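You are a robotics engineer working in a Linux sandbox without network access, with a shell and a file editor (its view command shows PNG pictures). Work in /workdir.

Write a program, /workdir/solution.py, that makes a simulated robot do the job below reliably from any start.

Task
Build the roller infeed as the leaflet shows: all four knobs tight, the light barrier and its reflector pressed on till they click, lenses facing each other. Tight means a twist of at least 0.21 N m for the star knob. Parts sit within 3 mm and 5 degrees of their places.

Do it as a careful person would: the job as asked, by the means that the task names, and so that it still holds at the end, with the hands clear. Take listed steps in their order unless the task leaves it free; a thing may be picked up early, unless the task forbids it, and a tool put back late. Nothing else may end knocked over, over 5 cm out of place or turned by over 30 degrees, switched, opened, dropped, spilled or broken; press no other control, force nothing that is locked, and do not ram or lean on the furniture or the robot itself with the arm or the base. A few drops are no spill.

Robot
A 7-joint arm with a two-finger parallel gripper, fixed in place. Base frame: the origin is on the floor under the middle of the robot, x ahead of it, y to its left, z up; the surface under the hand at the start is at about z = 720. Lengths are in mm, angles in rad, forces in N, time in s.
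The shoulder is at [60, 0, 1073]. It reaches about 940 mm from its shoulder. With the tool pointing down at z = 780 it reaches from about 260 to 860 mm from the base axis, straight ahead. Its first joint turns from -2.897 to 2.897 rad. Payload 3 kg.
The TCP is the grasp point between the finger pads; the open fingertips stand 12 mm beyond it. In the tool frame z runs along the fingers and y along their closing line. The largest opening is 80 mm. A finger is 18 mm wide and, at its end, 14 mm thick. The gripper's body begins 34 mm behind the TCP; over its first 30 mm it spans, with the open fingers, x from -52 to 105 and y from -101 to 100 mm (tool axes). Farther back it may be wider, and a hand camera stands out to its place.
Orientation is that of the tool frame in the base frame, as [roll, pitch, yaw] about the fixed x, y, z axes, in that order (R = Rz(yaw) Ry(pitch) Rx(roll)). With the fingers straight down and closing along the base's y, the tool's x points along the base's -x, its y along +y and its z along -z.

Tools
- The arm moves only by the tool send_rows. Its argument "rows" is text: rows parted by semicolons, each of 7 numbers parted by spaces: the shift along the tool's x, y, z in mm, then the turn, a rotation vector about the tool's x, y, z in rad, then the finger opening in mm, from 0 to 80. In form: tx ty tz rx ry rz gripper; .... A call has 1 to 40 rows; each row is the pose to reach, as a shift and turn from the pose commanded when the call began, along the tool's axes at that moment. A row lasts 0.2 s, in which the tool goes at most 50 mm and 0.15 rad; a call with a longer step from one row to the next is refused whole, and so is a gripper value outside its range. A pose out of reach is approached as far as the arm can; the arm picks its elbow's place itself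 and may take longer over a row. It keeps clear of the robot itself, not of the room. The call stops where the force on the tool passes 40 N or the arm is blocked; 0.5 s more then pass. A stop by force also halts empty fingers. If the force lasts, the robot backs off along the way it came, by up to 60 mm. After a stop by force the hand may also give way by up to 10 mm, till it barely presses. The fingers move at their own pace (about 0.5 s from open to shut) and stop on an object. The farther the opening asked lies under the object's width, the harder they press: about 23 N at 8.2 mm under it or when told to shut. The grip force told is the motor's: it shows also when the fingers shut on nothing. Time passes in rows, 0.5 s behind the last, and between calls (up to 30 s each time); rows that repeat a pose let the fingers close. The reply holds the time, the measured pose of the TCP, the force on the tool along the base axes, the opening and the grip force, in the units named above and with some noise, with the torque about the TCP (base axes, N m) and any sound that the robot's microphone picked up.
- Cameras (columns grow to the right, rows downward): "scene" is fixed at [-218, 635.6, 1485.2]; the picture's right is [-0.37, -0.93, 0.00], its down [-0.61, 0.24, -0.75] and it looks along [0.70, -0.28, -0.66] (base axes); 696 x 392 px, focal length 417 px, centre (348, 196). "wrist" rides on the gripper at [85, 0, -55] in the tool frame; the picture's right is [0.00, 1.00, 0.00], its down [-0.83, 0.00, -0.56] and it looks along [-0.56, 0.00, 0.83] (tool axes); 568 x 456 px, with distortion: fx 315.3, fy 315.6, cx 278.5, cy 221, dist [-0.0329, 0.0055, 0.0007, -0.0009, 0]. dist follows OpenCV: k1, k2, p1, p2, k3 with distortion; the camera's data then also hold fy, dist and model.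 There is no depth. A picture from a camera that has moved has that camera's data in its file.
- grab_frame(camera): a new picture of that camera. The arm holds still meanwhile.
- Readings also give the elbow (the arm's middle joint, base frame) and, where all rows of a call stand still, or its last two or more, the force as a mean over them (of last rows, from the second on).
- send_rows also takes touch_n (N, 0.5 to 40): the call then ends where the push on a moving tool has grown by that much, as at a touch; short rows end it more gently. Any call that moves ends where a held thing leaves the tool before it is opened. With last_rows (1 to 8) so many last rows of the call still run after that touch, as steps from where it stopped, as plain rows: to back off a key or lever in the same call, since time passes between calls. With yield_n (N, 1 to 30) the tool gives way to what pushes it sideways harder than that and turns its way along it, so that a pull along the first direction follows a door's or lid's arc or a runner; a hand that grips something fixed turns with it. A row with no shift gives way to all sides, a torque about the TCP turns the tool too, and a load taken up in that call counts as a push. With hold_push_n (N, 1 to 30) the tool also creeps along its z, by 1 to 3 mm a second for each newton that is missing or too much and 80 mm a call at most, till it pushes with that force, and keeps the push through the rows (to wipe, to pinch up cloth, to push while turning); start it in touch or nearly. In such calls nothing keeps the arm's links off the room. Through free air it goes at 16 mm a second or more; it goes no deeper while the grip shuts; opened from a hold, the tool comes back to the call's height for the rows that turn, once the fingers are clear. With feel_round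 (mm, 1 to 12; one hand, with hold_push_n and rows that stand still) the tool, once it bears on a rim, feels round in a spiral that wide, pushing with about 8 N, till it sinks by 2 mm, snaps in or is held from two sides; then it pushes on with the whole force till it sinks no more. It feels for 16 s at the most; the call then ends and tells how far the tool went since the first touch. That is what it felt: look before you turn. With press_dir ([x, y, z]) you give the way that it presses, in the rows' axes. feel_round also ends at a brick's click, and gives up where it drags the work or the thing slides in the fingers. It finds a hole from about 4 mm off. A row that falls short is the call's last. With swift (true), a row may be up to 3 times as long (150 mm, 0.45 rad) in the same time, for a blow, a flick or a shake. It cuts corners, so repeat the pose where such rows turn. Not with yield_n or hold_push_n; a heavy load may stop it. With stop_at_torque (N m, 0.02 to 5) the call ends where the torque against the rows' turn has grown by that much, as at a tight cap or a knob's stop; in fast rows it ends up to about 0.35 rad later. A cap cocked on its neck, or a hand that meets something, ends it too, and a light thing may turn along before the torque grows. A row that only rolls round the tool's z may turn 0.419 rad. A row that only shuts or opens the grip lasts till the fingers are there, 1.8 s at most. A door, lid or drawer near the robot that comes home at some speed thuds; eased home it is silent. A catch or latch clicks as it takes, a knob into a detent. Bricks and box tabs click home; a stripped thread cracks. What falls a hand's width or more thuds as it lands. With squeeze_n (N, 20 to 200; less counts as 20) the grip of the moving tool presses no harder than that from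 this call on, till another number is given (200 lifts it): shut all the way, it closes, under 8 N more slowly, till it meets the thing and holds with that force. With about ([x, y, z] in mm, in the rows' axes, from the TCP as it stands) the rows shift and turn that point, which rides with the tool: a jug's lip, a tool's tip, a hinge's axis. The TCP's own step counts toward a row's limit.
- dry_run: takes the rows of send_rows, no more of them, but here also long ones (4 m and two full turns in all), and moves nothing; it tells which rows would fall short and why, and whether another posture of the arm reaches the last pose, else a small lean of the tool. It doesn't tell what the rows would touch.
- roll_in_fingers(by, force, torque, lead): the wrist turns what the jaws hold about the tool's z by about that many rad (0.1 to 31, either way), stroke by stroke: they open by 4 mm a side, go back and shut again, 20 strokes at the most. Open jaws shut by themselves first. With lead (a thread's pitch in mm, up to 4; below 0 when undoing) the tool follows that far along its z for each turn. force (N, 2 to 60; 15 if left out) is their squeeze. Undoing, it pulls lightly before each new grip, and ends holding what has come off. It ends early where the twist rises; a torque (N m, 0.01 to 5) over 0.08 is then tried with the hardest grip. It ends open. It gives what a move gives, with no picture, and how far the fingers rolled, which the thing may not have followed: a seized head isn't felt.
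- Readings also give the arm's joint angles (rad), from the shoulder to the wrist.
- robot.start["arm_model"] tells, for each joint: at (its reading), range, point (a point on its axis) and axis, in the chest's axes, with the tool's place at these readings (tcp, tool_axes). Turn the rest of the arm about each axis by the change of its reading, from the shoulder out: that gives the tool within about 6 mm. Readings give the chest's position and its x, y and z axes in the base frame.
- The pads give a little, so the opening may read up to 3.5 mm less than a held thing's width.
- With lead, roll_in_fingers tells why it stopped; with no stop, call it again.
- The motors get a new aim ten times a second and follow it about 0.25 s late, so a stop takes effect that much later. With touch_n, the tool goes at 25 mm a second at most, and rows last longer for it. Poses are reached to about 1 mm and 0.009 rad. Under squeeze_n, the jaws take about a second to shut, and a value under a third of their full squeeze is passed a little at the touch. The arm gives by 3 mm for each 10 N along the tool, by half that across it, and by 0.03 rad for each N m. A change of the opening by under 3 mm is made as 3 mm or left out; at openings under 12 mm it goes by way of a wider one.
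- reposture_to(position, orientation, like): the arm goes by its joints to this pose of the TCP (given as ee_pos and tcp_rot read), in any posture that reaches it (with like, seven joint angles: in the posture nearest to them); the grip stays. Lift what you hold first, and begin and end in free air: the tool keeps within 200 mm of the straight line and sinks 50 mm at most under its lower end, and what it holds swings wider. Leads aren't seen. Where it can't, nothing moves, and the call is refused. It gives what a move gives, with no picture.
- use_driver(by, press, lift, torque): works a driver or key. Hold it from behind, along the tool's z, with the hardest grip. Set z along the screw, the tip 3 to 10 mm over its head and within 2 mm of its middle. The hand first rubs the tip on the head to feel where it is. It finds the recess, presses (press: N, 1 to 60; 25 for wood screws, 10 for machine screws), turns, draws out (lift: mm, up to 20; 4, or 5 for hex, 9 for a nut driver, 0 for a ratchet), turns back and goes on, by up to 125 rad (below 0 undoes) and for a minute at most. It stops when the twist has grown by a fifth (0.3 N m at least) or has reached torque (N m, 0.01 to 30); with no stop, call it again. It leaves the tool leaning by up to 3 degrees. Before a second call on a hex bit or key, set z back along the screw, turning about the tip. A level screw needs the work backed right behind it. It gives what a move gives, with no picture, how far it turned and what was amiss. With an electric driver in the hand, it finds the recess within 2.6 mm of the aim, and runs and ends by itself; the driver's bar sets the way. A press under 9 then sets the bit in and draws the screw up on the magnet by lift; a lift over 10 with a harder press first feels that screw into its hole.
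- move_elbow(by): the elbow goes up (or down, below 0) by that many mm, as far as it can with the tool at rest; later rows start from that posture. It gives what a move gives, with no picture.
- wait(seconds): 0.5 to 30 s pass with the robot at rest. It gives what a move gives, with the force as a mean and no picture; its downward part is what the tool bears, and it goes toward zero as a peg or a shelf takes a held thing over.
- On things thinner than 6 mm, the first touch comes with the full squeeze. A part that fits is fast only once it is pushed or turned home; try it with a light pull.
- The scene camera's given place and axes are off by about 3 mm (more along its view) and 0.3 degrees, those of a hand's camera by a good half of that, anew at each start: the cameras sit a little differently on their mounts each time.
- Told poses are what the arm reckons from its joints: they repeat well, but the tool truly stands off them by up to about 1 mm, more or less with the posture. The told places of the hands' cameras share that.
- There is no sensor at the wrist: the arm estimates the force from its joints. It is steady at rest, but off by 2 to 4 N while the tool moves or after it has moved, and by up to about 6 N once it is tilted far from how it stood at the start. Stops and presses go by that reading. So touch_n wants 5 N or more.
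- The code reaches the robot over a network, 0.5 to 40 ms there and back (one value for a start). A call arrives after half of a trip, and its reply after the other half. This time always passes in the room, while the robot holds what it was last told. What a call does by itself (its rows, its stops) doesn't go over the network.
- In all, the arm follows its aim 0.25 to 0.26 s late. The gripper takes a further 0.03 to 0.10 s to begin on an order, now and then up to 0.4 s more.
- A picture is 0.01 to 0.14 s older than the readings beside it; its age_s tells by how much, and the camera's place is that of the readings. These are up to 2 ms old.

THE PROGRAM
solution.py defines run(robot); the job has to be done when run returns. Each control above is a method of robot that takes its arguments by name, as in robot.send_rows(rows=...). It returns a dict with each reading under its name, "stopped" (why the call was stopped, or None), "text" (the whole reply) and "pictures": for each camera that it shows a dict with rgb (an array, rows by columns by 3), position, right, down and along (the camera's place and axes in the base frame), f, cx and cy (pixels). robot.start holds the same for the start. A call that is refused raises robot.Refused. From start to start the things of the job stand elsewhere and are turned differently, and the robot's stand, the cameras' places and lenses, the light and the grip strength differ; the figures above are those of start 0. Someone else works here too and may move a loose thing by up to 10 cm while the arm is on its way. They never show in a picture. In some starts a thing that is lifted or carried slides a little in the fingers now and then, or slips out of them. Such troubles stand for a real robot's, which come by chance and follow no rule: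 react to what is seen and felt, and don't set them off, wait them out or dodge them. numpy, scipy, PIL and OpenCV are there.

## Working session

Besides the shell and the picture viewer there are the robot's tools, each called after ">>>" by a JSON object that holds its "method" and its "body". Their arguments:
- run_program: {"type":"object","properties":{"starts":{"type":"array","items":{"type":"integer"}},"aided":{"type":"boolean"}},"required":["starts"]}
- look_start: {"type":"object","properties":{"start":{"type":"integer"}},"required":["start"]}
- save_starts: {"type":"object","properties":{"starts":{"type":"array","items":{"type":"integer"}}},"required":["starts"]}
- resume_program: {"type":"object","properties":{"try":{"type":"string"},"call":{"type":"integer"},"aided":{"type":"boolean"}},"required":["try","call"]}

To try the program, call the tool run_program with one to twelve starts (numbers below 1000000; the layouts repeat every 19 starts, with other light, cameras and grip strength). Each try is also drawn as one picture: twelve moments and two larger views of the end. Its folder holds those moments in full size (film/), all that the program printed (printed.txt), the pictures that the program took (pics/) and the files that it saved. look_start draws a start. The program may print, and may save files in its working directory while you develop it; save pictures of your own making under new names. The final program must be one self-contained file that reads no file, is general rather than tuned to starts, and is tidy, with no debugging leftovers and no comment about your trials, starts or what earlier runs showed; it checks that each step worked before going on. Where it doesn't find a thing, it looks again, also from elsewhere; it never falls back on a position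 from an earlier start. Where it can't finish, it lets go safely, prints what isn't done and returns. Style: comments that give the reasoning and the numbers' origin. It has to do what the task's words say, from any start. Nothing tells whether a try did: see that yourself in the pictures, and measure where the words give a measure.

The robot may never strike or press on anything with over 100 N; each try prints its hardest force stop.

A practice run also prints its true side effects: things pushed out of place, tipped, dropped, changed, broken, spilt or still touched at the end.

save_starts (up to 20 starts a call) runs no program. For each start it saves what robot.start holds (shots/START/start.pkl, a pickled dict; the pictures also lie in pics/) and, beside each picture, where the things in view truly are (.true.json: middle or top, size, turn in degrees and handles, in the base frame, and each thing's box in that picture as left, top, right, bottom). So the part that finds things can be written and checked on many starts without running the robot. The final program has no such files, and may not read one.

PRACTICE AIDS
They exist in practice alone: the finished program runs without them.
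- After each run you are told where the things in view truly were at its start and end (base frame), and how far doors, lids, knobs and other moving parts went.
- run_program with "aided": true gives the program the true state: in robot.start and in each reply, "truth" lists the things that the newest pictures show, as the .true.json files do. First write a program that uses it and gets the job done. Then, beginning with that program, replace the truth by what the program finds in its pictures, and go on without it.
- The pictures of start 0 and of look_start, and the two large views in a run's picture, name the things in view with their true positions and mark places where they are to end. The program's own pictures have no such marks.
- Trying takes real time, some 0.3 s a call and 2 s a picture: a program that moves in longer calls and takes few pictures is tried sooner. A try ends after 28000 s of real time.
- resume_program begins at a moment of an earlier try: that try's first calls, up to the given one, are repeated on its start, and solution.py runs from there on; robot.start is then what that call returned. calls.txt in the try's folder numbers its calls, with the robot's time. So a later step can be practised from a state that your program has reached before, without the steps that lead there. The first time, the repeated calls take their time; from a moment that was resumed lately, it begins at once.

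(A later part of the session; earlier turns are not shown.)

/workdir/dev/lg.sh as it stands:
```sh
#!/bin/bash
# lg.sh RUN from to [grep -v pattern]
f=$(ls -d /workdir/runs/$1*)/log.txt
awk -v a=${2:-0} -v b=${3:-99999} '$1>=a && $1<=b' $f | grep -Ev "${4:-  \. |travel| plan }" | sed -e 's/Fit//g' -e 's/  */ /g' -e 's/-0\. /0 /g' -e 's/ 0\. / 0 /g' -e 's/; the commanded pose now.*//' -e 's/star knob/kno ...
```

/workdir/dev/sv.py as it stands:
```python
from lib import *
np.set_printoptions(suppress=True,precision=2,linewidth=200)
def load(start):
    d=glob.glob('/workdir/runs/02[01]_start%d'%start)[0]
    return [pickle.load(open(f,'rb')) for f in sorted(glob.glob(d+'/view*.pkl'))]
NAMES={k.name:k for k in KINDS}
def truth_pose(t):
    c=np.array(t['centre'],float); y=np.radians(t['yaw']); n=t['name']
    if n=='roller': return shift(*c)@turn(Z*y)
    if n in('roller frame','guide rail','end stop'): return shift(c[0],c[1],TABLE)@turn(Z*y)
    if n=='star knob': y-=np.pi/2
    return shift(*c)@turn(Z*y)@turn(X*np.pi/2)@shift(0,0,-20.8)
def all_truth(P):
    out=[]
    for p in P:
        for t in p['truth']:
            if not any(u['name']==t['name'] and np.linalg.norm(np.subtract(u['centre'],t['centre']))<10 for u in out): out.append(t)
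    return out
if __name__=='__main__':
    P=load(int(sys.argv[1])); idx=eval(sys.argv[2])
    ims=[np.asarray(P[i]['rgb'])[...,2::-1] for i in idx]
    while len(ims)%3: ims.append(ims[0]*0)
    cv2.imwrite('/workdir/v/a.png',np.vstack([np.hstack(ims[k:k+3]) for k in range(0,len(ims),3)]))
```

```bash
cd /workdir; cat dev/x_log.py; cat src/40_arm.py
```

```text
# ---- development wrapper ----
import pickle, time, traceback
np.set_printoptions(suppress=True, precision=2, linewidth=220)
RESUME = None
UNTIL = None
class Proxy:
    def __init__(s, robot):
        s.r, s.n, s.f, s.t0, s.start, s.Refused, s.truth, s.metas = robot, 0, open('log.txt', 'w'), time.time(), robot.start, robot.Refused, None, []
        s.clock = 0; s.spent = collections.Counter()
    def log(s, *a):
        if time.time() - s.t0 > 2400: raise TimeoutError('watchdog')
        print('%4d %4.0f %4.0f' % (s.n, time.time() - s.t0, s.clock), *a, file=s.f, flush=True)
    def __getattr__(s, name):
        def call(**k):
            t = time.time(); o = getattr(s.r, name)(**k); s.spent[name] += time.time() - t; s.n += 1; s.last = o; s.clock = o.get('clock', s.clock)
            if o.get('truth'): s.truth = o['truth']
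            if name != 'grab_frame':
                extra = o['text'].split(']]')[-1].replace('\n', ' ')[:170]
                rows = k.pop('rows', '')
                s.log('  .', name[:4], rows.count(';') + 1, {a: b for a, b in k.items() if a not in ('press_dir', 'like', 'position', 'orientation')} or '', o['ee_pos'], 'F', o['force'], 'Tz', o['ft_torque'][2], 'gap', o['finger_gap'], 'q3 %.2f' % o['joint angles'][2], extra)
            return o
        return call
def short(x):
    if isinstance(x, np.ndarray) and x.shape == (4, 4): return str(np.r_[x[:3, 3], turn_of(x)])
    if isinstance(x, Move): return 'Move(hold %s w%.0f take %s leave %s goal %s lean %.0f %s)' % (short(x.hold.pose), x.hold.width, x.take, x.leave, short(x.goal), np.degrees(angle_between((x.goal @ x.hold.pose)[:3, 2], -Z)), 'SEAT' if x.seated else 'stop')
    if isinstance(x, Part): return '%s@%s' % (x.kind.name, x.middle.round(1))
    if isinstance(x, Seat): return 'seat%d' % [s is x for s in SEATS].index(True)
    if isinstance(x, Fit): return 'Fit(%.2f/%d)' % x[1:]
    if isinstance(x, (tuple, list)): return '[' + ' '.join(map(short, x[:4])) + ']'
    if isinstance(x, (float, np.floating)): return '%.2f' % x
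    if isinstance(x, View): return 'v%d' % x.n
    return '' if callable(x) else str(x)[:60]
plain_run, plain_look = run, Bench.look
def run(robot):
    import signal
    def late(*a): raise TimeoutError('alarm')
    with contextlib.suppress(Exception): signal.signal(signal.SIGALRM, late); signal.alarm(2300)
    P = Proxy(robot); G = globals(); fits = []; jobs = []
    def look(self):
        v = plain_look(self); v.n = P.n; v.truth = P.last.get('truth')
        p = {k: x for k, x in P.last['pictures']['wrist'].items() if k != 'rgb'}; j = jobs[0]
        with open('views.pkl', 'ab') as f:
            pickle.dump(dict(p, n=P.n, tool=self.arm.tool, gap=self.arm.gap, truth=v.truth, mount=self.camera.mount, tint=self.camera.tint, frame=self.frame, mounted=len(self.mounted),
                loose=[(q.kind.name, q.pose) for q in self.loose], held=j.part and ([q is j.part for q in self.loose].index(True), j.hold.pose)), f)
        return v
    Bench.look = look
    def true_of(part):
        ts = [t for t in P.truth or [] if t['name'] == part.kind.name]
        if not ts: return ''
        t = min(ts, key=lambda t: np.linalg.norm(t['centre'] - part.middle))
        return 'truth off %s yaw %s tilt %s' % ((part.middle - t['centre']).round(1), t['yaw'], t['tilt'])
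    plain_agreement = agreement
    def agree(*a, **k):
        f = plain_agreement(*a, **k); fits.append(f); return f
    G['agreement'] = agree
    def spy(cls, name, after=None):
        plain = getattr(cls, name)
        def wrapped(self, *a, **k):
            n0 = len(fits); before = self.hold.pose if name == 'see_hold' else a[0].pose if name in ('confirm', 'read_marks') else None
            try: r = plain(self, *a, **k)
            except Exception as e:
                P.log(name, short(a), 'RAISED', repr(e), short(fits[n0:][-4:])); raise
            P.log(name, short(a), '->', short(r), (short(fits[n0:][:1] + fits[n0:][-1:]) + 'x%d' % (len(fits) - n0)) if len(fits) > n0 else '', after(self, a, r, before) if after else ''); del fits[:]
            return r
        setattr(cls, name, wrapped)
    spy(Bench, 'confirm', lambda s, a, r, b: 'moved %s %s' % (six_of(inverse(b) @ a[0].pose), true_of(a[0])))
    spy(Bench, 'read_marks', lambda s, a, r, b: 'turned %s' % turn_of(inverse(b) @ a[0].pose))
    spy(Bench, 'frame_in', lambda s, a, r, b: 'd %s' % (six_of(inverse(s.frame) @ r) * [1, 1, 1, 1e3, 1e3, 1e3]))
    spy(Bench, 'find_missing', lambda s, a, r, b: 'missing %s; last %s' % ([k.name for k in KINDS if s.missing(k)], [(short(p), p.pose[2, :3].round(2), true_of(p)) for p in s.loose[-1:]]))
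    spy(Bench, 'search'); spy(Bench, 'review', lambda s, a, r, b: len(s.loose)); spy(Bench, 'explore', lambda s, a, r, b: six_of(s.camera.mount))
    spy(Job, 'see_hold', lambda s, a, r, b: 'slid %s %s' % (six_of(inverse(s.hold.pose) @ b), true_of(s.part)))
    spy(Bench, 'travel', lambda s, a, r, b: 'err %s' % (six_of(inverse(s.arm.aim) @ s.arm.tool) * [1, 1, 1, 1e3, 1e3, 1e3]))
    spy(Job, 'plan'); spy(Job, 'lower', lambda s, a, r, b: 'off %s' % six_of(inverse(a[0]) @ s.arm.tool @ inverse(s.hold.pose)))
    spy(Job, 'feel_in'); spy(Job, 'click_on'); spy(Job, 'stroke'); spy(Job, 'lift'); spy(Job, 'start_thread'); spy(Job, 'free_turn', lambda s, a, r, b: len(r))
    spy(Job, 'see_star', lambda s, a, r, b: 'yaw %.0f %s' % (np.degrees(bearing(a[0].pose[:3, 0])) % 72, true_of(a[0])))
    plain_fill, plain_init = Job.fill, Job.__init__
    def init(self, r):
        plain_init(self, r); jobs.append(self)
    Job.__init__ = init
    def fill(self, seat):
        b = self.bench; P.log('=== FILL', short(seat), seat.kind.name)
        pickle.dump(dict(n=P.n, frame=b.frame, mount=b.camera.mount, tint=b.camera.tint, fixed=b.fixed.astype(np.float16), spots=b.spots, mounted=len(b.mounted), loose=[(p.kind.name, p.pose) for p in b.loose], opening=b.arm.opening, aim=b.arm.aim, camera=b.arm.camera, linkage=b.arm.linkage.__dict__), open('state%02d.pkl' % len(b.mounted), 'wb'))
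        plain_fill(self, seat)
    Job.fill = fill
    if RESUME:
        S = pickle.load(open(RESUME, 'rb')); P.n = S['n']
        class A(Arm):
            def __init__(a, r):
                a.robot, a.linkage = r, Linkage.__new__(Linkage); a.linkage.__dict__.update(S['linkage']); a.camera = S['camera']
                a.do(r.send_rows, rows='0 0 0 0 0 0 %s' % S['opening']); a.opening = S['opening']
        G['Arm'] = A
        def build(self):
            b = self.bench; b.frame, b.camera.mount, b.camera.tint, b.fixed, b.spots = S['frame'], S['mount'], S['tint'], S['fixed'].astype(np.float32), S['spots']
            b.mounted = SEATS[:S['mounted']]; b.loose = [Part({k.name: k for k in KINDS}[n], T) for n, T in S['loose']]
            if 'experiment' in G: return experiment(self, P)
            for seat in SEATS[S['mounted']:UNTIL]: self.fill(seat)
        Job.build = build
    try: plain_run(P)
    except Exception: print(traceback.format_exc()[-900:])
    print('calls', P.n, 'real %.0f' % (time.time() - P.t0), 'sim %.0f' % P.clock, {k[:4]: round(v) for k, v in P.spent.items()})
# ---------------------------------------------------------------------------
# The hand and the arm.
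# ---------------------------------------------------------------------------

@functools.cache
def fingers(gap, margin=0):
    """Both fingers in the tool's axes, fattened by a margin. They flare toward the body."""
    inner, outer, half = gap / 2 - margin / 2, gap / 2 + 14 + margin, 9.5 + margin
    side = np.array([(inner, 12.5), (outer, 12.5), (outer, -8), (outer + 12, -25), (outer + 12, -40),
                     (inner + 8, -40), (inner + 8, -22), (inner, -11)])
    return Shape("black", Prism(side, -half, half, "x"), Prism(side * [-1, 1], -half, half, "x"))


# The body, its plug, the camera on its bracket, and the arm's last link. The outer sizes are the
# task's; the rest is measured from the hand's outline in the scene camera.
BODY = Shape("metal", box(-22, 22, -101, 101, -60, -34), box(-32, 32, -101, 101, -100, -46),
             box(-52, -22, -17, 17, -84, -41),
             Prism([(-84, 20), (-64, 20), (-64, 75), (-52, 97), (-72, 109), (-88, 90)], -26, 26, "y"),
             Prism(circle(55, facets=12), -260, -100))
LINK_RADIUS = 60.0  # of the wrist and the forearm
# Headings are counted from the radial direction. The last joint is at mid-range at this one.
MID_HEADING = 0.785
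HOVER = 35.0  # the hand comes and goes along its z for this far
HALF_STEP = np.array([0.5, 0.5, 0.5, 0.0045, 0.0045, 0.0045])  # the task: poses are reached to 1 mm and 0.009 rad


def down(heading, lean=0.0):
    """The tool pointing down with its camera behind it, then leaned toward the heading."""
    return turn(Z * heading) @ turn(-Y * lean) @ pose(axes=np.diag([-1.0, 1, -1]))


def radial(point):
    return bearing(np.asarray(point)[:3] - SHOULDER)


def polar(T):
    """A tool pose as radius, bearing, height, tilt (two) and heading.

    Straight lines in these numbers go round the robot, and never through the last joint's stop.
    """
    way = radial(T[:3, 3])
    local = turn(-Z * way) @ pose(axes=T[:3, :3])
    tilt = unit(np.cross(-Z, local[:3, 2])) * angle_between(-Z, local[:3, 2])
    heading = wrap(bearing(-(turn(-tilt) @ local)[:3, 0]) - MID_HEADING) + MID_HEADING
    return np.array([np.linalg.norm((T[:3, 3] - SHOULDER)[:2]), way, T[2, 3], *tilt[:2], heading])


def from_polar(numbers):
    radius, way, height, tilt_x, tilt_y, heading = numbers
    return (shift(*SHOULDER[:2], height) @ turn(Z * way) @ shift(radius) @ turn([tilt_x, tilt_y, 0])
            @ down(heading))


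def aloft(way):
    """An easy pose at that bearing, higher than anything on the bench."""
    return from_polar([480, way, TABLE + 360, 0, 0, 0])


def sweep(start, goal, mm, rad):
    """Poses from start to goal, both included, about so far apart."""
    a, b = polar(start), polar(goal)
    step = b - a
    length = np.linalg.norm([step[0], step[1] * max(a[0], b[0]), step[2]])
    count = int(max(length / mm, (np.linalg.norm(step[3:]) + abs(step[1])) / rad)) + 1
    return [from_polar(numbers) for numbers in np.linspace(a, b, count + 1)]


def divided(poses, mm, rad):
    """The way through these poses in even rows of at most that length, without the first pose."""
    steps = [six_of(inverse(a) @ b) for a, b in zip(poses, poses[1:])]
    ends = np.cumsum([0, *(max(np.linalg.norm(s[:3]) / mm, np.linalg.norm(s[3:]) / rad, 1e-6) for s in steps)])
    rows = []
    for at in spaced(0, ends[-1], 1)[1:]:
        k = min(np.searchsorted(ends, at), len(steps)) - 1
        rows.append(poses[k] @ nudge(steps[k] * (at - ends[k]) / (ends[k + 1] - ends[k])))
    return rows


def among(tool, others):
    """Whether a pose of the tool is about the same as one of the others."""
    return any((np.abs(six_of(inverse(U) @ tool)) < (15, 15, 15, 0.15, 0.15, 0.15)).all() for U in others)


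def within_reach(tools):
    """A quick first test. By the arm's model, the wrist lies 207 mm behind the TCP and 88 mm off the
    tool's axis, and gets 720 mm from the shoulder."""
    shoulder = np.einsum("nij,ni->nj", tools[:, :3, :3], SHOULDER - tools[:, :3, 3])
    return np.hypot(np.hypot(shoulder[:, 0], shoulder[:, 1]) - 88, shoulder[:, 2] + 207) < 720


class Linkage:
    """The arm's joints, to tell beforehand where a way leads them."""

    def __init__(self, start):
        model = start["arm_model"]
        chest = pose(start["chest position"], np.transpose(start["chest axes"]))
        self.points, self.axes = apply(chest, model["point"]), unit(model["axis"]) @ chest[:3, :3].T
        self.at, self.range = np.array(model["at"]), np.array(model["range"])
        self.range[3, 0] = 0.47  # the elbow is stretched here, as its links are cranked
        self.tool = chest @ pose(model["tcp"], Rotation.from_matrix(np.transpose(model["tool_axes"])).as_matrix())

    def place(self, joints):
        """The tool's pose, and a point on each joint's axis and its direction."""
        T, lines = np.eye(4), []
        turns = Rotation.from_rotvec(self.axes * (joints - self.at)[:, None]).as_matrix()
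        for turned, point, axis in zip(turns, self.points, self.axes):
            lines.append((apply(T, point), T[:3, :3] @ axis))
            T = T @ pose(point - turned @ point, turned)
        return T @ self.tool, *map(np.array, zip(*lines))

    def track(self, joints, poses, margin):
        """The joints at each pose, or None if one comes within the margin of its limit.

        Like the robot, it takes the least change of the joints for each step.
        """
        low = np.minimum(self.range[:, 0] + margin, joints - 0.02)  # a joint that is past it may come back
        high = np.maximum(self.range[:, 1] - margin, joints + 0.02)
        path = []
        for goal in [*poses, poses[-1], poses[-1]]:
            tool, points, axes = self.place(joints)
            J = np.c_[np.cross(axes, tool[:3, 3] - points) / 1000, axes].T
            miss = np.r_[(goal[:3, 3] - tool[:3, 3]) / 1000, turn_of(goal @ inverse(tool))]
            joints = joints + J.T @ np.linalg.solve(J @ J.T + 1e-5 * np.eye(6), miss)
            if (joints < low).any() or (joints > high).any():
                return None
            path.append(joints)
        return path if np.linalg.norm(miss) < 0.002 else None

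    def posture(self, tool):
        """The joints for this pose with the elbow up, or None if the arm can't keep it with ease."""
        joints = np.array([radial(tool[:3, 3]), 0.4, 0, 1.9, 0, HALF - 2.3, -polar(tool)[5]])
        joints = joints.clip(self.range[:, 0] + 0.17, self.range[:, 1] - 0.17)
        path = self.track(joints, sweep(self.place(joints)[0], tool, 60, 0.2), 0.15)
        return path and path[-1]

    def wrist(self, joints):
        """Middles of balls that cover the wrist, with its bulge to the left, and the forearm."""
        _, points, axes = self.place(joints)
        return np.r_[[points[5] + 65 * axes[5]], np.linspace(points[5], points[3], 6)]


class Arm:
    """Moves the robot through poses, and keeps its last readings."""

    def __init__(self, robot):
        self.robot, self.linkage = robot, Linkage(robot.start)
        self.note(robot.start)
        self.aim, self.opening = self.tool, 80.0
        self.camera = inverse(self.tool) @ told_pose(robot.start["pictures"]["wrist"])

    def note(self, reply):
        self.reply, self.gap, self.joints = reply, reply["finger_gap"], np.array(reply["joint angles"])
        self.tool = pose(reply["ee_pos"], Rotation.from_euler("xyz", reply["tcp_rot"]).as_matrix())

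    def do(self, control, **arguments):
        """A control after which the robot aims at where it stands. Returns the reply's text."""
        self.note(control(**arguments))
        self.aim = self.tool
        return self.reply["text"]

    def follow(self, poses, free=True, **options):
        """One row for each pose. Returns whether a touch or twist that was asked for ended them.

        The robot's true aim lies within half a step of its resolution from where it stands, but only
        if the hand is `free`: what it grips may hold it off its aim.
        """
        for first in range(0, len(poses), 40):
            batch = poses[first:first + 40]
            rows = ";".join(" ".join(f"{n:.4f}" for n in (*six_of(inverse(self.aim) @ T), self.opening))
                            for T in batch)
            text = self.do(self.robot.send_rows, rows=rows, **options)
            stopped = self.reply["stopped"] or ""
            if "left the tool" in stopped:
                raise Setback("the part slipped out of the fingers")
            if "asked" in stopped:
                return True
            if "hold_push_n" not in options:
                if stopped or "out of reach" in text:
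                    raise Setback(stopped or "out of reach")
                miss = six_of(inverse(self.tool) @ batch[-1])
                self.aim = self.tool @ nudge(miss.clip(-HALF_STEP, HALF_STEP) if free else miss)
        return False

    def line(self, goal, mm=20, **options):
        """Straight to a pose. The last row is repeated, as the arm follows late."""
        return self.follow([*divided([self.aim, goal], mm, 0.13), goal], **options)

    def press(self, poses, force, **options):
        """Follows poses while it pushes straight down with that force, then eases off. Returns whether it clicked."""
        self.follow(poses, hold_push_n=force, press_dir=(-self.aim[2, :3]).tolist(), **options)
        clicked = "snap" in self.reply["text"].partition("heard")[2]
        if not self.reply["stopped"]:  # the aim lies deeper than the hand, by a measured 0.45 mm a newton
            self.aim = shift(z=-0.45 * self.reply["force"][2]) @ self.tool
            self.line(self.tool, free=False)
        return clicked

    def set_jaws(self, opening, **options):
        self.opening = opening
        self.follow([self.aim] * 3, free=False, **options)

    def path(self, poses):
        """The joints at each of these poses, or None if the arm can't follow them from where it is."""
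        return self.linkage.track(self.joints, poses, 0.04)

    def back_off(self, by=HOVER, **options):
        """Draws the open hand back along its z, or straight up where the arm is too short for that."""
        back = self.aim @ shift(z=-by)
        self.line(back if self.path(divided([self.aim, back], 8, 1)) else shift(z=by) @ self.aim, 8, **options)

    def straighten(self, drift):
        """Undoes a drift of the elbow to one side of more than so many rad; the plans count on it being up."""
        joints = self.linkage.posture(self.aim)
        if joints is not None and np.abs(joints - self.joints).max() > drift:
            self.do(self.robot.reposture_to, position=self.aim[:3, 3].tolist(), like=joints.tolist(),
                    orientation=Rotation.from_matrix(self.aim[:3, :3]).as_euler("xyz").tolist())
```

```bash
cd /workdir; W=260 dev/lg.sh 054_start157 455 500 "zzzz"
```

```text
455 . send 23 {'stop_at_torque': 0.35} [530.2, 412.8, 811.2] F [-0.1, 0.1, 0.0] Tz 0.49 gap 31.3 q3 -0.29 
456 . send 3 [530.2, 412.8, 811.2] F [0.3, 0.5, -0.2] Tz 0.12 gap 46.2 q3 -0.29 
457 . send 23 [529.5, 413.1, 811.5] F [0.7, -1.1, -1.6] Tz 0.14 gap 46.2 q3 0.31 
458 . send 2 [529.6, 413.0, 811.5] F [0.7, -0.9, -1.6] Tz 0.09 gap 46.2 q3 0.31 
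459 . send 3 {'squeeze_n': 25} [529.6, 413.1, 811.5] F [-0.2, -0.2, -1.7] Tz 0.16 gap 31.3 q3 0.31 
460 . send 23 {'stop_at_torque': 0.35} [529.2, 413.3, 811.5] F [-2.0, 0.4, -0.6] Tz -0.23 gap 31.3 q3 0.31 stopped in row 2: the torque grew by the amount asked; the commanded pose is now the measured one
461 . send 3 [529.4, 413.3, 811.6] F [-1.3, 0.7, -2.3] Tz 0.14 gap 46.2 q3 0.31 
462 see_star [knob@[529.5 412.6 791.1] seat10] -> 0.61 [(0.74/155) (0.21/159)]x6 yaw 32 truth off [ 0.5 -0.4 0.1] yaw -166.0 tilt 0
463 . send 5 [529.7, 412.6, 811.7] F [-0.5, -0.4, -1.8] Tz 0.12 gap 46.2 q3 0.44 
464 . send 2 [529.7, 412.7, 811.7] F [-0.2, 0.6, -2.6] Tz 0.2 gap 46.2 q3 0.44 
465 . send 3 {'squeeze_n': 25} [529.7, 412.8, 811.8] F [0.0, -0.4, -1.5] Tz 0.17 gap 31.3 q3 0.44 
466 . send 5 [530.6, 412.4, 811.7] F [2.8, -0.6, -1.2] Tz 0.58 gap 31.3 q3 0.32 
467 . send 3 [529.9, 412.9, 812.1] F [-1.6, 0.4, -1.4] Tz 0.06 gap 46.2 q3 0.31 
468 see_star [knob@[529.4 412.6 790.5] seat10] -> 0.05 [(0.71/136) (0.49/156)]x6 yaw 25 truth off [ 0.4 -0.4 -0.5] yaw -173.0 tilt 0
469 . send 6 [529.8, 412.8, 846.7] F [-0.1, 0.6, -0.7] Tz 0.02 gap 46.2 q3 0.34 
469 === FILL seat11 knob
469 plan [[] seat11]  
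469 plan [[knob@[546.6 -16.4 734.1] knob@[667.4 64.5 734.1]] seat11] -> [knob@[546.6 -16.4 734.1] Move(hold [ 0 4. 35. 1.21 -1.21 1.21] w31 take 47.0 leave 47 goal [555.59 59.93 734.1 1.56 -0.21 -0.21] lean 0 stop)] 
469 plan [[knob@[546.6 -16.4 734.1]] seat11] -> [knob@[546.6 -16.4 734.1] Move(hold [ 0 4. 35. 1.21 -1.21 1.21] w31 take 47.0 leave 47 goal [555.59 59.93 734.1 1.56 -0.21 -0.21] lean 0 stop)] 
470 . send 17 [534.2, -27.7, 837.3] F [0.1, 2.6, -0.3] Tz 0.15 gap 46.2 q3 -0.14 
470 travel [[534.6 -27.08 837.93 1.17 -2.87 0.03]]  err [ 0.5 -0.17 0.5 -3.57 -2.55 -0.6 ]
471 . send 3 [534.2, -27.5, 837.3] F [0.0, 2.7, -0.2] Tz 0.15 gap 80.1 q3 -0.14 
472 confirm [knob@[546.5 -15.5 734.1] [v472]] -> True [(0.85/94) (0.85/92)]x15 moved [-0.61 0 -0.48 0 -0.01 0 ] truth off [-1.5 0.5 -0.9] yaw 44.0 tilt 90
472 plan [[knob@[546.5 -15.5 734.1]] seat11] -> [knob@[546.5 -15.5 734.1] Move(hold [ 0 4. 35. 1.21 -1.21 1.21] w31 take 47.0 leave 47 goal [555.7 59.9 734.1 1.56 -0.22 -0.22] lean 0 stop)] 
473 . send 3 [536.4, -25.8, 772.9] F [-1.0, 0.1, -0.1] Tz -0.07 gap 50.0 q3 -0.09 
473 travel [[536.17 -25.47 773.1 -1.18 2.91 0 ]]  err [ 0.07 -0.39 0.2 -1.59 -4. 2.54]
474 confirm [knob@[546.5 -15.9 734.1] [v472 v474]] -> True [(0.74/215) (0.71/126)]x15 moved [ 0.32 0 0.22 0 0 0 ] truth off [-1.5 0.1 -0.9] yaw 44.0 tilt 90
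475 . send 9 {'touch_n': 8} [536.2, -26.3, 738.0] F [-2.3, 0.1, -0.4] Tz 0.15 gap 46.9 q3 -0.06 
476 . send 3 {'squeeze_n': 200} [536.2, -26.2, 738.0] F [-2.2, 0.1, -0.4] Tz 0.16 gap 30.8 q3 -0.06 
477 . send 4 {'touch_n': 12} [536.2, -26.0, 751.9] F [-0.3, -0.1, -1.7] Tz 0.06 gap 30.8 q3 -0.07 
477 lift [14] -> True 
478 . send 6 [548.5, 24.9, 761.7] F [-1.0, 0.5, 2.8] Tz 0.13 gap 8.0 q3 0.01 stops so far: 1, the hardest at 40 N stopped in row 6: the force on the tool passed its limit at 40 N (the readings are from after the stop); the commanded pose is now t
478 travel [[545.97 25.93 755.85 -1.89 2.51 0 ] knob@[546.5 -15.9 734.1] [[ 0 4. 35. 1.21 -1.21 1.21] [ 0 3.91 35.34 1.21 -1.21 1.21] 31 0.50]] RAISED Setback('stopped in row 6: the force on the tool passed its limit at 40 N (the readings are from after the st
479 . send 6 {'touch_n': 15} [547.7, 24.9, 796.0] F [0.3, -0.8, -2.5] Tz -0.05 gap 0.0 q3 0.02 stops so far: 1, the hardest at 40 N
480 . send 22 [526.7, 73.5, 932.5] F [-0.8, 0.0, -2.5] Tz 0.05 gap 0.0 q3 -0.18 stops so far: 1, the hardest at 40 N
480 travel [[527.23 74.55 933.49 -1.66 -2.57 -0.08]]  err [-0.5 -0.5 0.5 -3.74 4.5 1.52]
481 . send 3 [526.7, 73.5, 932.6] F [-0.7, 0.0, -2.6] Tz 0.06 gap 80.1 q3 -0.18 stops so far: 1, the hardest at 40 N
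483 . send 16 [501.6, -3.1, 933.5] F [-0.7, 0.6, -1.8] Tz 0.05 gap 80.1 q3 -0.25 stops so far: 1, the hardest at 40 N
483 travel [[502. -2.59 933.49 0.83 -2.93 0.04]]  err [ 0.5 -0.22 0.04 -3.72 -2.55 1.33]
485 . send 16 [581.1, -18.4, 933.4] F [-1.9, 0.6, -1.7] Tz 0.06 gap 80.1 q3 -0.22 stops so far: 1, the hardest at 40 N
485 travel [[581.75 -17.67 933.49 2.8 -1.33 0.13]]  err [ 0.15 0.5 0.1 3.47 -4.5 1.34]
486 confirm [knob@[667. 64.8 734.1] [v482 v484 v486]] -> True [(0.88/165) (0.87/61)]x15 moved [-0.53 0 0.19 0 0 0. ] truth off [-1. -0.2 -0.9] yaw 27.0 tilt 90
486 confirm [reflector@[584.5 95.4 727.8] [v482 v484 v486]] -> True [(0.98/154) (0.94/52)]x13 moved [ 0.13 0 0.39 0 0 0 ] truth off [-1.5 -0.6 -0.2] yaw -132.0 tilt 90
486 review [[v482 v484 v486]]  3
486 find_missing [[v482 v484 v486] [[548.5 24.9 720. 0 0. 0 ] [480 480 72]]] -> True [(0.89/187) (0.28/189)]x6 missing []; last [('knob@[549.9 35.9 734.1]', array([-0., 1., 0.]), 'truth off [-2.1 -0.1 -0.9] yaw 73.0 tilt 90')]
486 search [[548.5 24.9 761.7]]  
486 plan [[] seat11]  
486 plan [[knob@[549.9 35.9 734.1] knob@[667. 64.8 734.1]] seat11] -> [knob@[549.9 35.9 734.1] Move(hold [ 0 5.2 38. 1.58 -1.58 0.91] w31 take 47.0 leave 47 goal [550. 70. 720. 0 0. 0.75] lean 60 stop)] 
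486 plan [[knob@[549.9 35.9 734.1]] seat11] -> [knob@[549.9 35.9 734.1] Move(hold [ 0 5.2 38. 1.58 -1.58 0.91] w31 take 47.0 leave 47 goal [550. 70. 720. 0 0. 0.75] lean 60 stop)] 
487 . send 10 [544.1, 21.0, 837.6] F [-1.1, 0.3, -0.2] Tz 0.0 gap 80.1 q3 -0.32 stops so far: 1, the hardest at 40 N
487 travel [[544.46 20.82 837.93 1.84 -2.5 0.04]]  err [-0.08 0.4 0.32 1.67 -0.55 -1.74]
488 . repo 1 [544.4, 21.6, 837.7] F [0.2, 1.0, -2.2] Tz 0.01 gap 80.1 q3 -0.02 stops so far: 1, the hardest at 40 N
489 confirm [knob@[550.7 35.9 734.1] [v489]] -> True [(0.84/93) (0.83/93)]x15 moved [ 0.75 0 -0.21 0 0 0 ] truth off [-1.3 -0.1 -0.9] yaw 73.0 tilt 90
489 plan [[knob@[550.7 35.9 734.1]] seat11] -> [knob@[550.7 35.9 734.1] Move(hold [ 0 5.2 38. 1.58 -1.58 0.91] w31 take 47.0 leave 47 goal [550. 70. 720. 0 0. 0.75] lean 60 stop)] 
490 . send 6 [540.0, 2.1, 769.9] F [-1.1, 0.4, -1.1] Tz 0.14 gap 46.9 q3 0.65 stops so far: 1, the hardest at 40 N
490 travel [[540.34 2.71 769.6 -1.59 2.16 0.43]]  err [ 0.44 0.14 -0.5 4.5 -3.39 4.5 ]
491 confirm [knob@[550.6 36. 734.1] [v489 v491]] -> True [(0.87/182) (0.92/89)]x15 moved [ 0 0. -0.02 0 0 0 ] truth off [-1.4 0 -0.9] yaw 73.0 tilt 90
492 . send 9 {'touch_n': 8} [545.4, 18.6, 739.7] F [-2.1, -0.8, 0.7] Tz -0.02 gap 46.9 q3 0.64 stops so far: 1, the hardest at 40 N
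493 . send 3 {'squeeze_n': 200} [545.4, 18.6, 739.6] F [-2.1, -0.8, 0.7] Tz -0.02 gap 30.9 q3 0.64 stops so far: 1, the hardest at 40 N
494 . send 4 {'touch_n': 12} [545.2, 18.8, 753.3] F [-1.2, -3.4, -0.6] Tz 0.04 gap 30.9 q3 0.65 stops so far: 1, the hardest at 40 N
494 lift [14] -> True 
495 . send 18 [534.4, 71.9, 1080.3] F [-0.9, -1.4, -2.6] Tz -0.09 gap 30.9 q3 0.47 stops so far: 1, the hardest at 40 N
496 . repo 1 [534.7, 72.4, 1080.0] F [-1.3, -0.1, -1.5] Tz -0.04 gap 30.9 q3 0.01 stops so far: 1, the hardest at 40 N
497 . send 22 [545.1, 73.3, 774.9] F [-1.7, 2.9, -2.8] Tz -0.05 gap 30.9 q3 0.08 stops so far: 1, the hardest at 40 N
497 travel [[546.2 74.12 774.56 2.22 -0.97 1.28] knob@[550.6 36. 734.1] [[ 0 5.2 38. 1.58 -1.58 0.91] [ 0 5.6 38.84 1.59 -1.59 0.91] 31 0.75]]  err [ 0.22 0.5 -0.3 -1.63 -1.79 -1.15]
498 see_hold [v498]  [(0.96/57) (0.98/87)]x2 slid [-1.06 0.72 -1.34 0 0 0 ] truth off [-0.8 0 0.5] yaw 132.0 tilt 1
499 . send 2 {'touch_n': 15} [547.6, 72.9, 767.1] F [-3.0, 3.1, -0.7] Tz -0.08 gap 30.9 q3 0.08 stops so far: 1, the hardest at 40 N
500 see_hold [v500]  [(0.95/57) (0.96/56)]x2 slid [ 0.03 0.1 0.17 0 0 0 ] truth off [-1.3 -0.6 0.6] yaw 132.0 tilt 1
```

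```bash
cd /workdir; cat dev/rv.py dev/st.py; cat src/38_relief.py
```

```text
from sv import *
import time
def views_of(run):
    d=glob.glob('/workdir/runs/%s*'%run)[0]; out={}
    with open(d+'/views.pkl','rb') as f:
        while True:
            try: p=pickle.load(f)
            except EOFError: break
            p['dir']=d; out[p['n']]=p
    for p,f in zip(list(out.values())[::-1],sorted(glob.glob(d+'/pics/*_wrist.png'),key=lambda f:-int(os.path.basename(f).split('_')[0]))): p['file']=f
    return out
def view_of(p):
    if 'rgb' not in p: p['rgb']=cv2.imread(p['file'])[...,::-1]
    c=Camera(); c.mount,c.tint=p['mount'],p['tint']; v=View(p,c,p['tool'],[(fingers(round(p['gap']),2),p['tool'])]); v.n=p['n']; return v
def things_of(p):
    L=[(NAMES[n].shape,T) for n,T in p['loose']]
    if p['held']: L[p['held'][0]]=(L[p['held'][0]][0],p['tool']@inverse(p['held'][1]))
    return [(FRAME,p['frame'])]+[(s.kind.shape,p['frame']@s.pose) for s in SEATS[:p['mounted']]]+L
if __name__=='__main__':
    A=views_of(sys.argv[1]); ims=[]; sc=float(sys.argv[3]) if len(sys.argv)>3 else 1.5
    for n in eval(sys.argv[2]):
        n=min(k for k in A if k>=n); v=view_of(A[n]); th=things_of(A[n]); im=draw(v,th if len(sys.argv)<5 else [],sc,th); cv2.putText(im,str(n),(5,20),0,0.7,(0,0,255),2); ims.append(im)
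    mont(ims,min(len(ims),int(2000/(568*sc))),'/workdir/v/a.png')
from rv import *
START=pickle.load(open('/workdir/shots/0/start.pkl','rb'))
class Fake: start=START
def job_of(run,k):
    S=pickle.load(open(glob.glob('/workdir/runs/%s*/state%02d.pkl'%(run,k))[0],'rb')); j=Job(Fake()); b=j.bench
    b.frame,b.camera.mount,b.camera.tint,b.fixed,b.spots=S['frame'],S['mount'],S['tint'],S['fixed'].astype(np.float32),S['spots']
    b.mounted=SEATS[:S['mounted']]; b.loose=[Part(NAMES[n],T) for n,T in S['loose']]; b.arm.linkage.__dict__.update(S['linkage']); return j
def show(b,H=None,top=150):
    B=b.facing(); j,i=np.meshgrid(np.arange(650),np.arange(400)); c=cells(apply(B,np.dstack([j*2-650,420-i*2,0*i])))
    H=(Relief(b.fixed,b.things(),None,8).tight if H is None else H)[c]; im=cv2.applyColorMap((H.clip(0,top)*255/top).astype(np.uint8),cv2.COLORMAP_TURBO); im[H<1]=0
    return im
# ---------------------------------------------------------------------------
# What stands in the way: heights over the bench, on a grid in the base frame.
# ---------------------------------------------------------------------------

CELL = 2.0
GRID_CORNER, GRID_SIZE = np.array([-500.0, -1100.0]), (800, 1100)  # covers all that the arm reaches
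GRID = GRID_CORNER + CELL * np.indices(GRID_SIZE, np.float32).transpose(1, 2, 0)
# The leaflets are tents of card. Stereo shows them leaning back by 31 degrees, 262 mm high.
LEAFLET_SLOPE, TALLEST = np.tan(np.radians(59)), 280.0


def cells(points):
    index = np.rint((points[..., :2] - GRID_CORNER) / CELL).astype(int).clip(0, np.array(GRID_SIZE) - 1)
    return index[..., 0], index[..., 1]


def grown(grid, by):
    size = 2 * int(round(by / CELL)) + 1
    form = cv2.MORPH_ELLIPSE if size < 30 else cv2.MORPH_RECT  # wide ellipses are slow
    return cv2.dilate(grid, cv2.getStructuringElement(form, (size, size)))


def stereo(left, right, known):
    """Points on whatever has texture and isn't known, from two views side by side."""
    width, height = left.size
    focal, base = left.focal[0], right.eye - left.eye
    down = unit(np.cross(left.pose[:3, 2], base))
    u, v = np.meshgrid(np.arange(width), np.arange(height))
    rays = np.dstack([(u - width / 2) / focal, (v - height / 2) / focal, np.ones(u.shape)]) @ np.array(
        [unit(base), down, np.cross(unit(base), down)])
    greys, usable = [], []
    for view in (left, right):
        pixels = view.project(view.eye + 100 * rays)
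        greys.append(sample(cv2.GaussianBlur(view.rgb.mean(2, np.float32), (0, 0), 0.7), pixels).astype(np.uint8))
        usable.append(view.within(pixels) & (sample(cv2.erode(view.clear(known), np.ones((11, 11))), pixels) > 0))
    matcher = cv2.StereoSGBM_create(0, 64, 7, P1=200, P2=1600, disp12MaxDiff=1, uniquenessRatio=15,
                                    speckleWindowSize=150, speckleRange=1, mode=cv2.STEREO_SGBM_MODE_HH)
    padded = [cv2.copyMakeBorder(grey, 0, 0, 64, 0, cv2.BORDER_REPLICATE) for grey in greys]
    disparity = matcher.compute(*padded)[:, 64:] / 16
    textured = np.abs(cv2.Sobel(greys[0], cv2.CV_32F, 1, 0)) / 8 > 3  # grey levels a pixel: over the grain
    good = (disparity > 5) & textured & usable[0] & usable[1][v, (u - disparity).astype(int).clip(0, width - 1)]
    return left.eye + rays[good] * (focal * np.linalg.norm(base) / disparity[good])[:, None]


def bench_behind(views, points, known=(), inset=1):
    """For each point, in how many views the bench's colour, or a known thing, shows there."""
    count = np.zeros(len(points), int)
    for view in views:
        mask = (np.uint8(view.shade("bench") > 0.5) | view.outline(*known)) & view.clear()
        pixels = view.project(points)
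        inside = view.within(pixels)
        if inside.any():
            count[inside] += sample(cv2.erode(mask, np.ones((2 * inset + 1,) * 2)), pixels[inside]) > 0
    return count


def leaflet_heights(points, bare):
    """Heights of the leaflets, of which stereo gives only the print.

    Each is the best vote for a foot line. It runs on till the bench shows bare, and what lies
    behind its ridge counts as just as high.
    """
    heights = np.zeros(GRID_SIZE, np.float32)
    points = points[(points[:, 2] > TABLE + 60) & (points[:, 2] < TABLE + TALLEST)][::3]
    while len(points) > 100:
        back = (points[:, 2] - TABLE) / LEAFLET_SLOPE
        votes = []
        for angle in np.radians(np.arange(360)):
            way = np.array([np.cos(angle), np.sin(angle)])
            counts, edges = np.histogram(points[:, :2] @ way - back, 400, (0, 1600))
            counts = np.convolve(counts, [1, 2, 1], "same") / 2
            votes.append((counts.max(), edges[counts.argmax()] + 2, way))
        count, foot, way = max(votes, key=lambda vote: vote[0])
        if count < 100:
            break
        along = np.array([-way[1], way[0]])
        off, at = np.abs(points[:, :2] @ way - back - foot), points[:, :2] @ along
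        line = np.median(at[off < 6]) + np.arange(-450, 451, CELL)
        open_bench = bare[cells(line[:, None] * along + (foot + 25) * way)]
        low = line[(line < line[225]) & open_bench].max(initial=line[0])
        high = line[(line > line[225]) & open_bench].min(initial=line[-1])
        ramp = ((GRID @ way - foot) * LEAFLET_SLOPE).clip(0, TALLEST)
        if high - low > 100 and points[off < 6, 2].std() > 25:  # not a sliver, nor a low heap
            heights = np.maximum(heights, ramp * (np.abs(GRID @ along - (low + high) / 2) < (high - low) / 2))
        points = points[(off > 25) | (np.abs(at - (low + high) / 2) > (high - low) / 2 + 25) & (off > 6)]
    return heights.astype(np.float32)


def inland(bare):
    """For each cell, how far it lies within the rim of the bench top as seen."""
    _, labels, sizes, _ = cv2.connectedComponentsWithStats(np.uint8(bare))
    rim = cv2.convexHull(cv2.findNonZero(np.uint8(labels == 1 + sizes[1:, cv2.CC_STAT_AREA].argmax())))
    return CELL * cv2.distanceTransform(cv2.fillConvexPoly(np.zeros(GRID_SIZE, np.uint8), rim, 1), cv2.DIST_L2, 5)


def clutter_heights(points, bare):
    """Heights of the other things. A true surface gives several points in each 10 mm cube.

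    Plain faces give no stereo: what covers the bench counts as high as the points near it, up to 50 mm.
    """
    points = points[(points[:, 2] > TABLE + 20) & (points[:, 2] < TABLE + TALLEST)]
    _, cube, count = np.unique(points // 10, axis=0, return_inverse=True, return_counts=True)
    points = points[count[cube] >= 6]
    heights = np.zeros(GRID_SIZE, np.float32)
    np.maximum.at(heights, cells(points), points[:, 2] - TABLE)
    covered = cv2.morphologyEx(np.uint8(~bare & (inland(bare) > 24)), cv2.MORPH_OPEN, np.ones((7, 7)))
    heights *= grown(covered, 12)
    return np.maximum(heights, np.minimum(grown(heights, 100), 50) * covered)
```

```bash
cd /workdir; for d in runs/0[345]*; do [ -f $d/log.txt ] && h=$(grep -o "hardest at [0-9]* N" $d/log.txt | tail -1) && [ -n "$h" ] && echo "$d $h"; done; ls -d runs/0[345]* | wc -l; cd dev; python rv.py 054_start157 "[474,482,484,486]" 1.0
```

```text
runs/030_start0 hardest at 40 N
runs/030_start12 hardest at 40 N
runs/031_start97 hardest at 40 N
runs/034_start97 hardest at 40 N
runs/035_start97 hardest at 40 N
runs/037_start108 hardest at 40 N
runs/037_start115 hardest at 43 N
runs/041_start113 hardest at 40 N
runs/046_start123 hardest at 40 N
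runs/054_start157 hardest at 40 N
94
```

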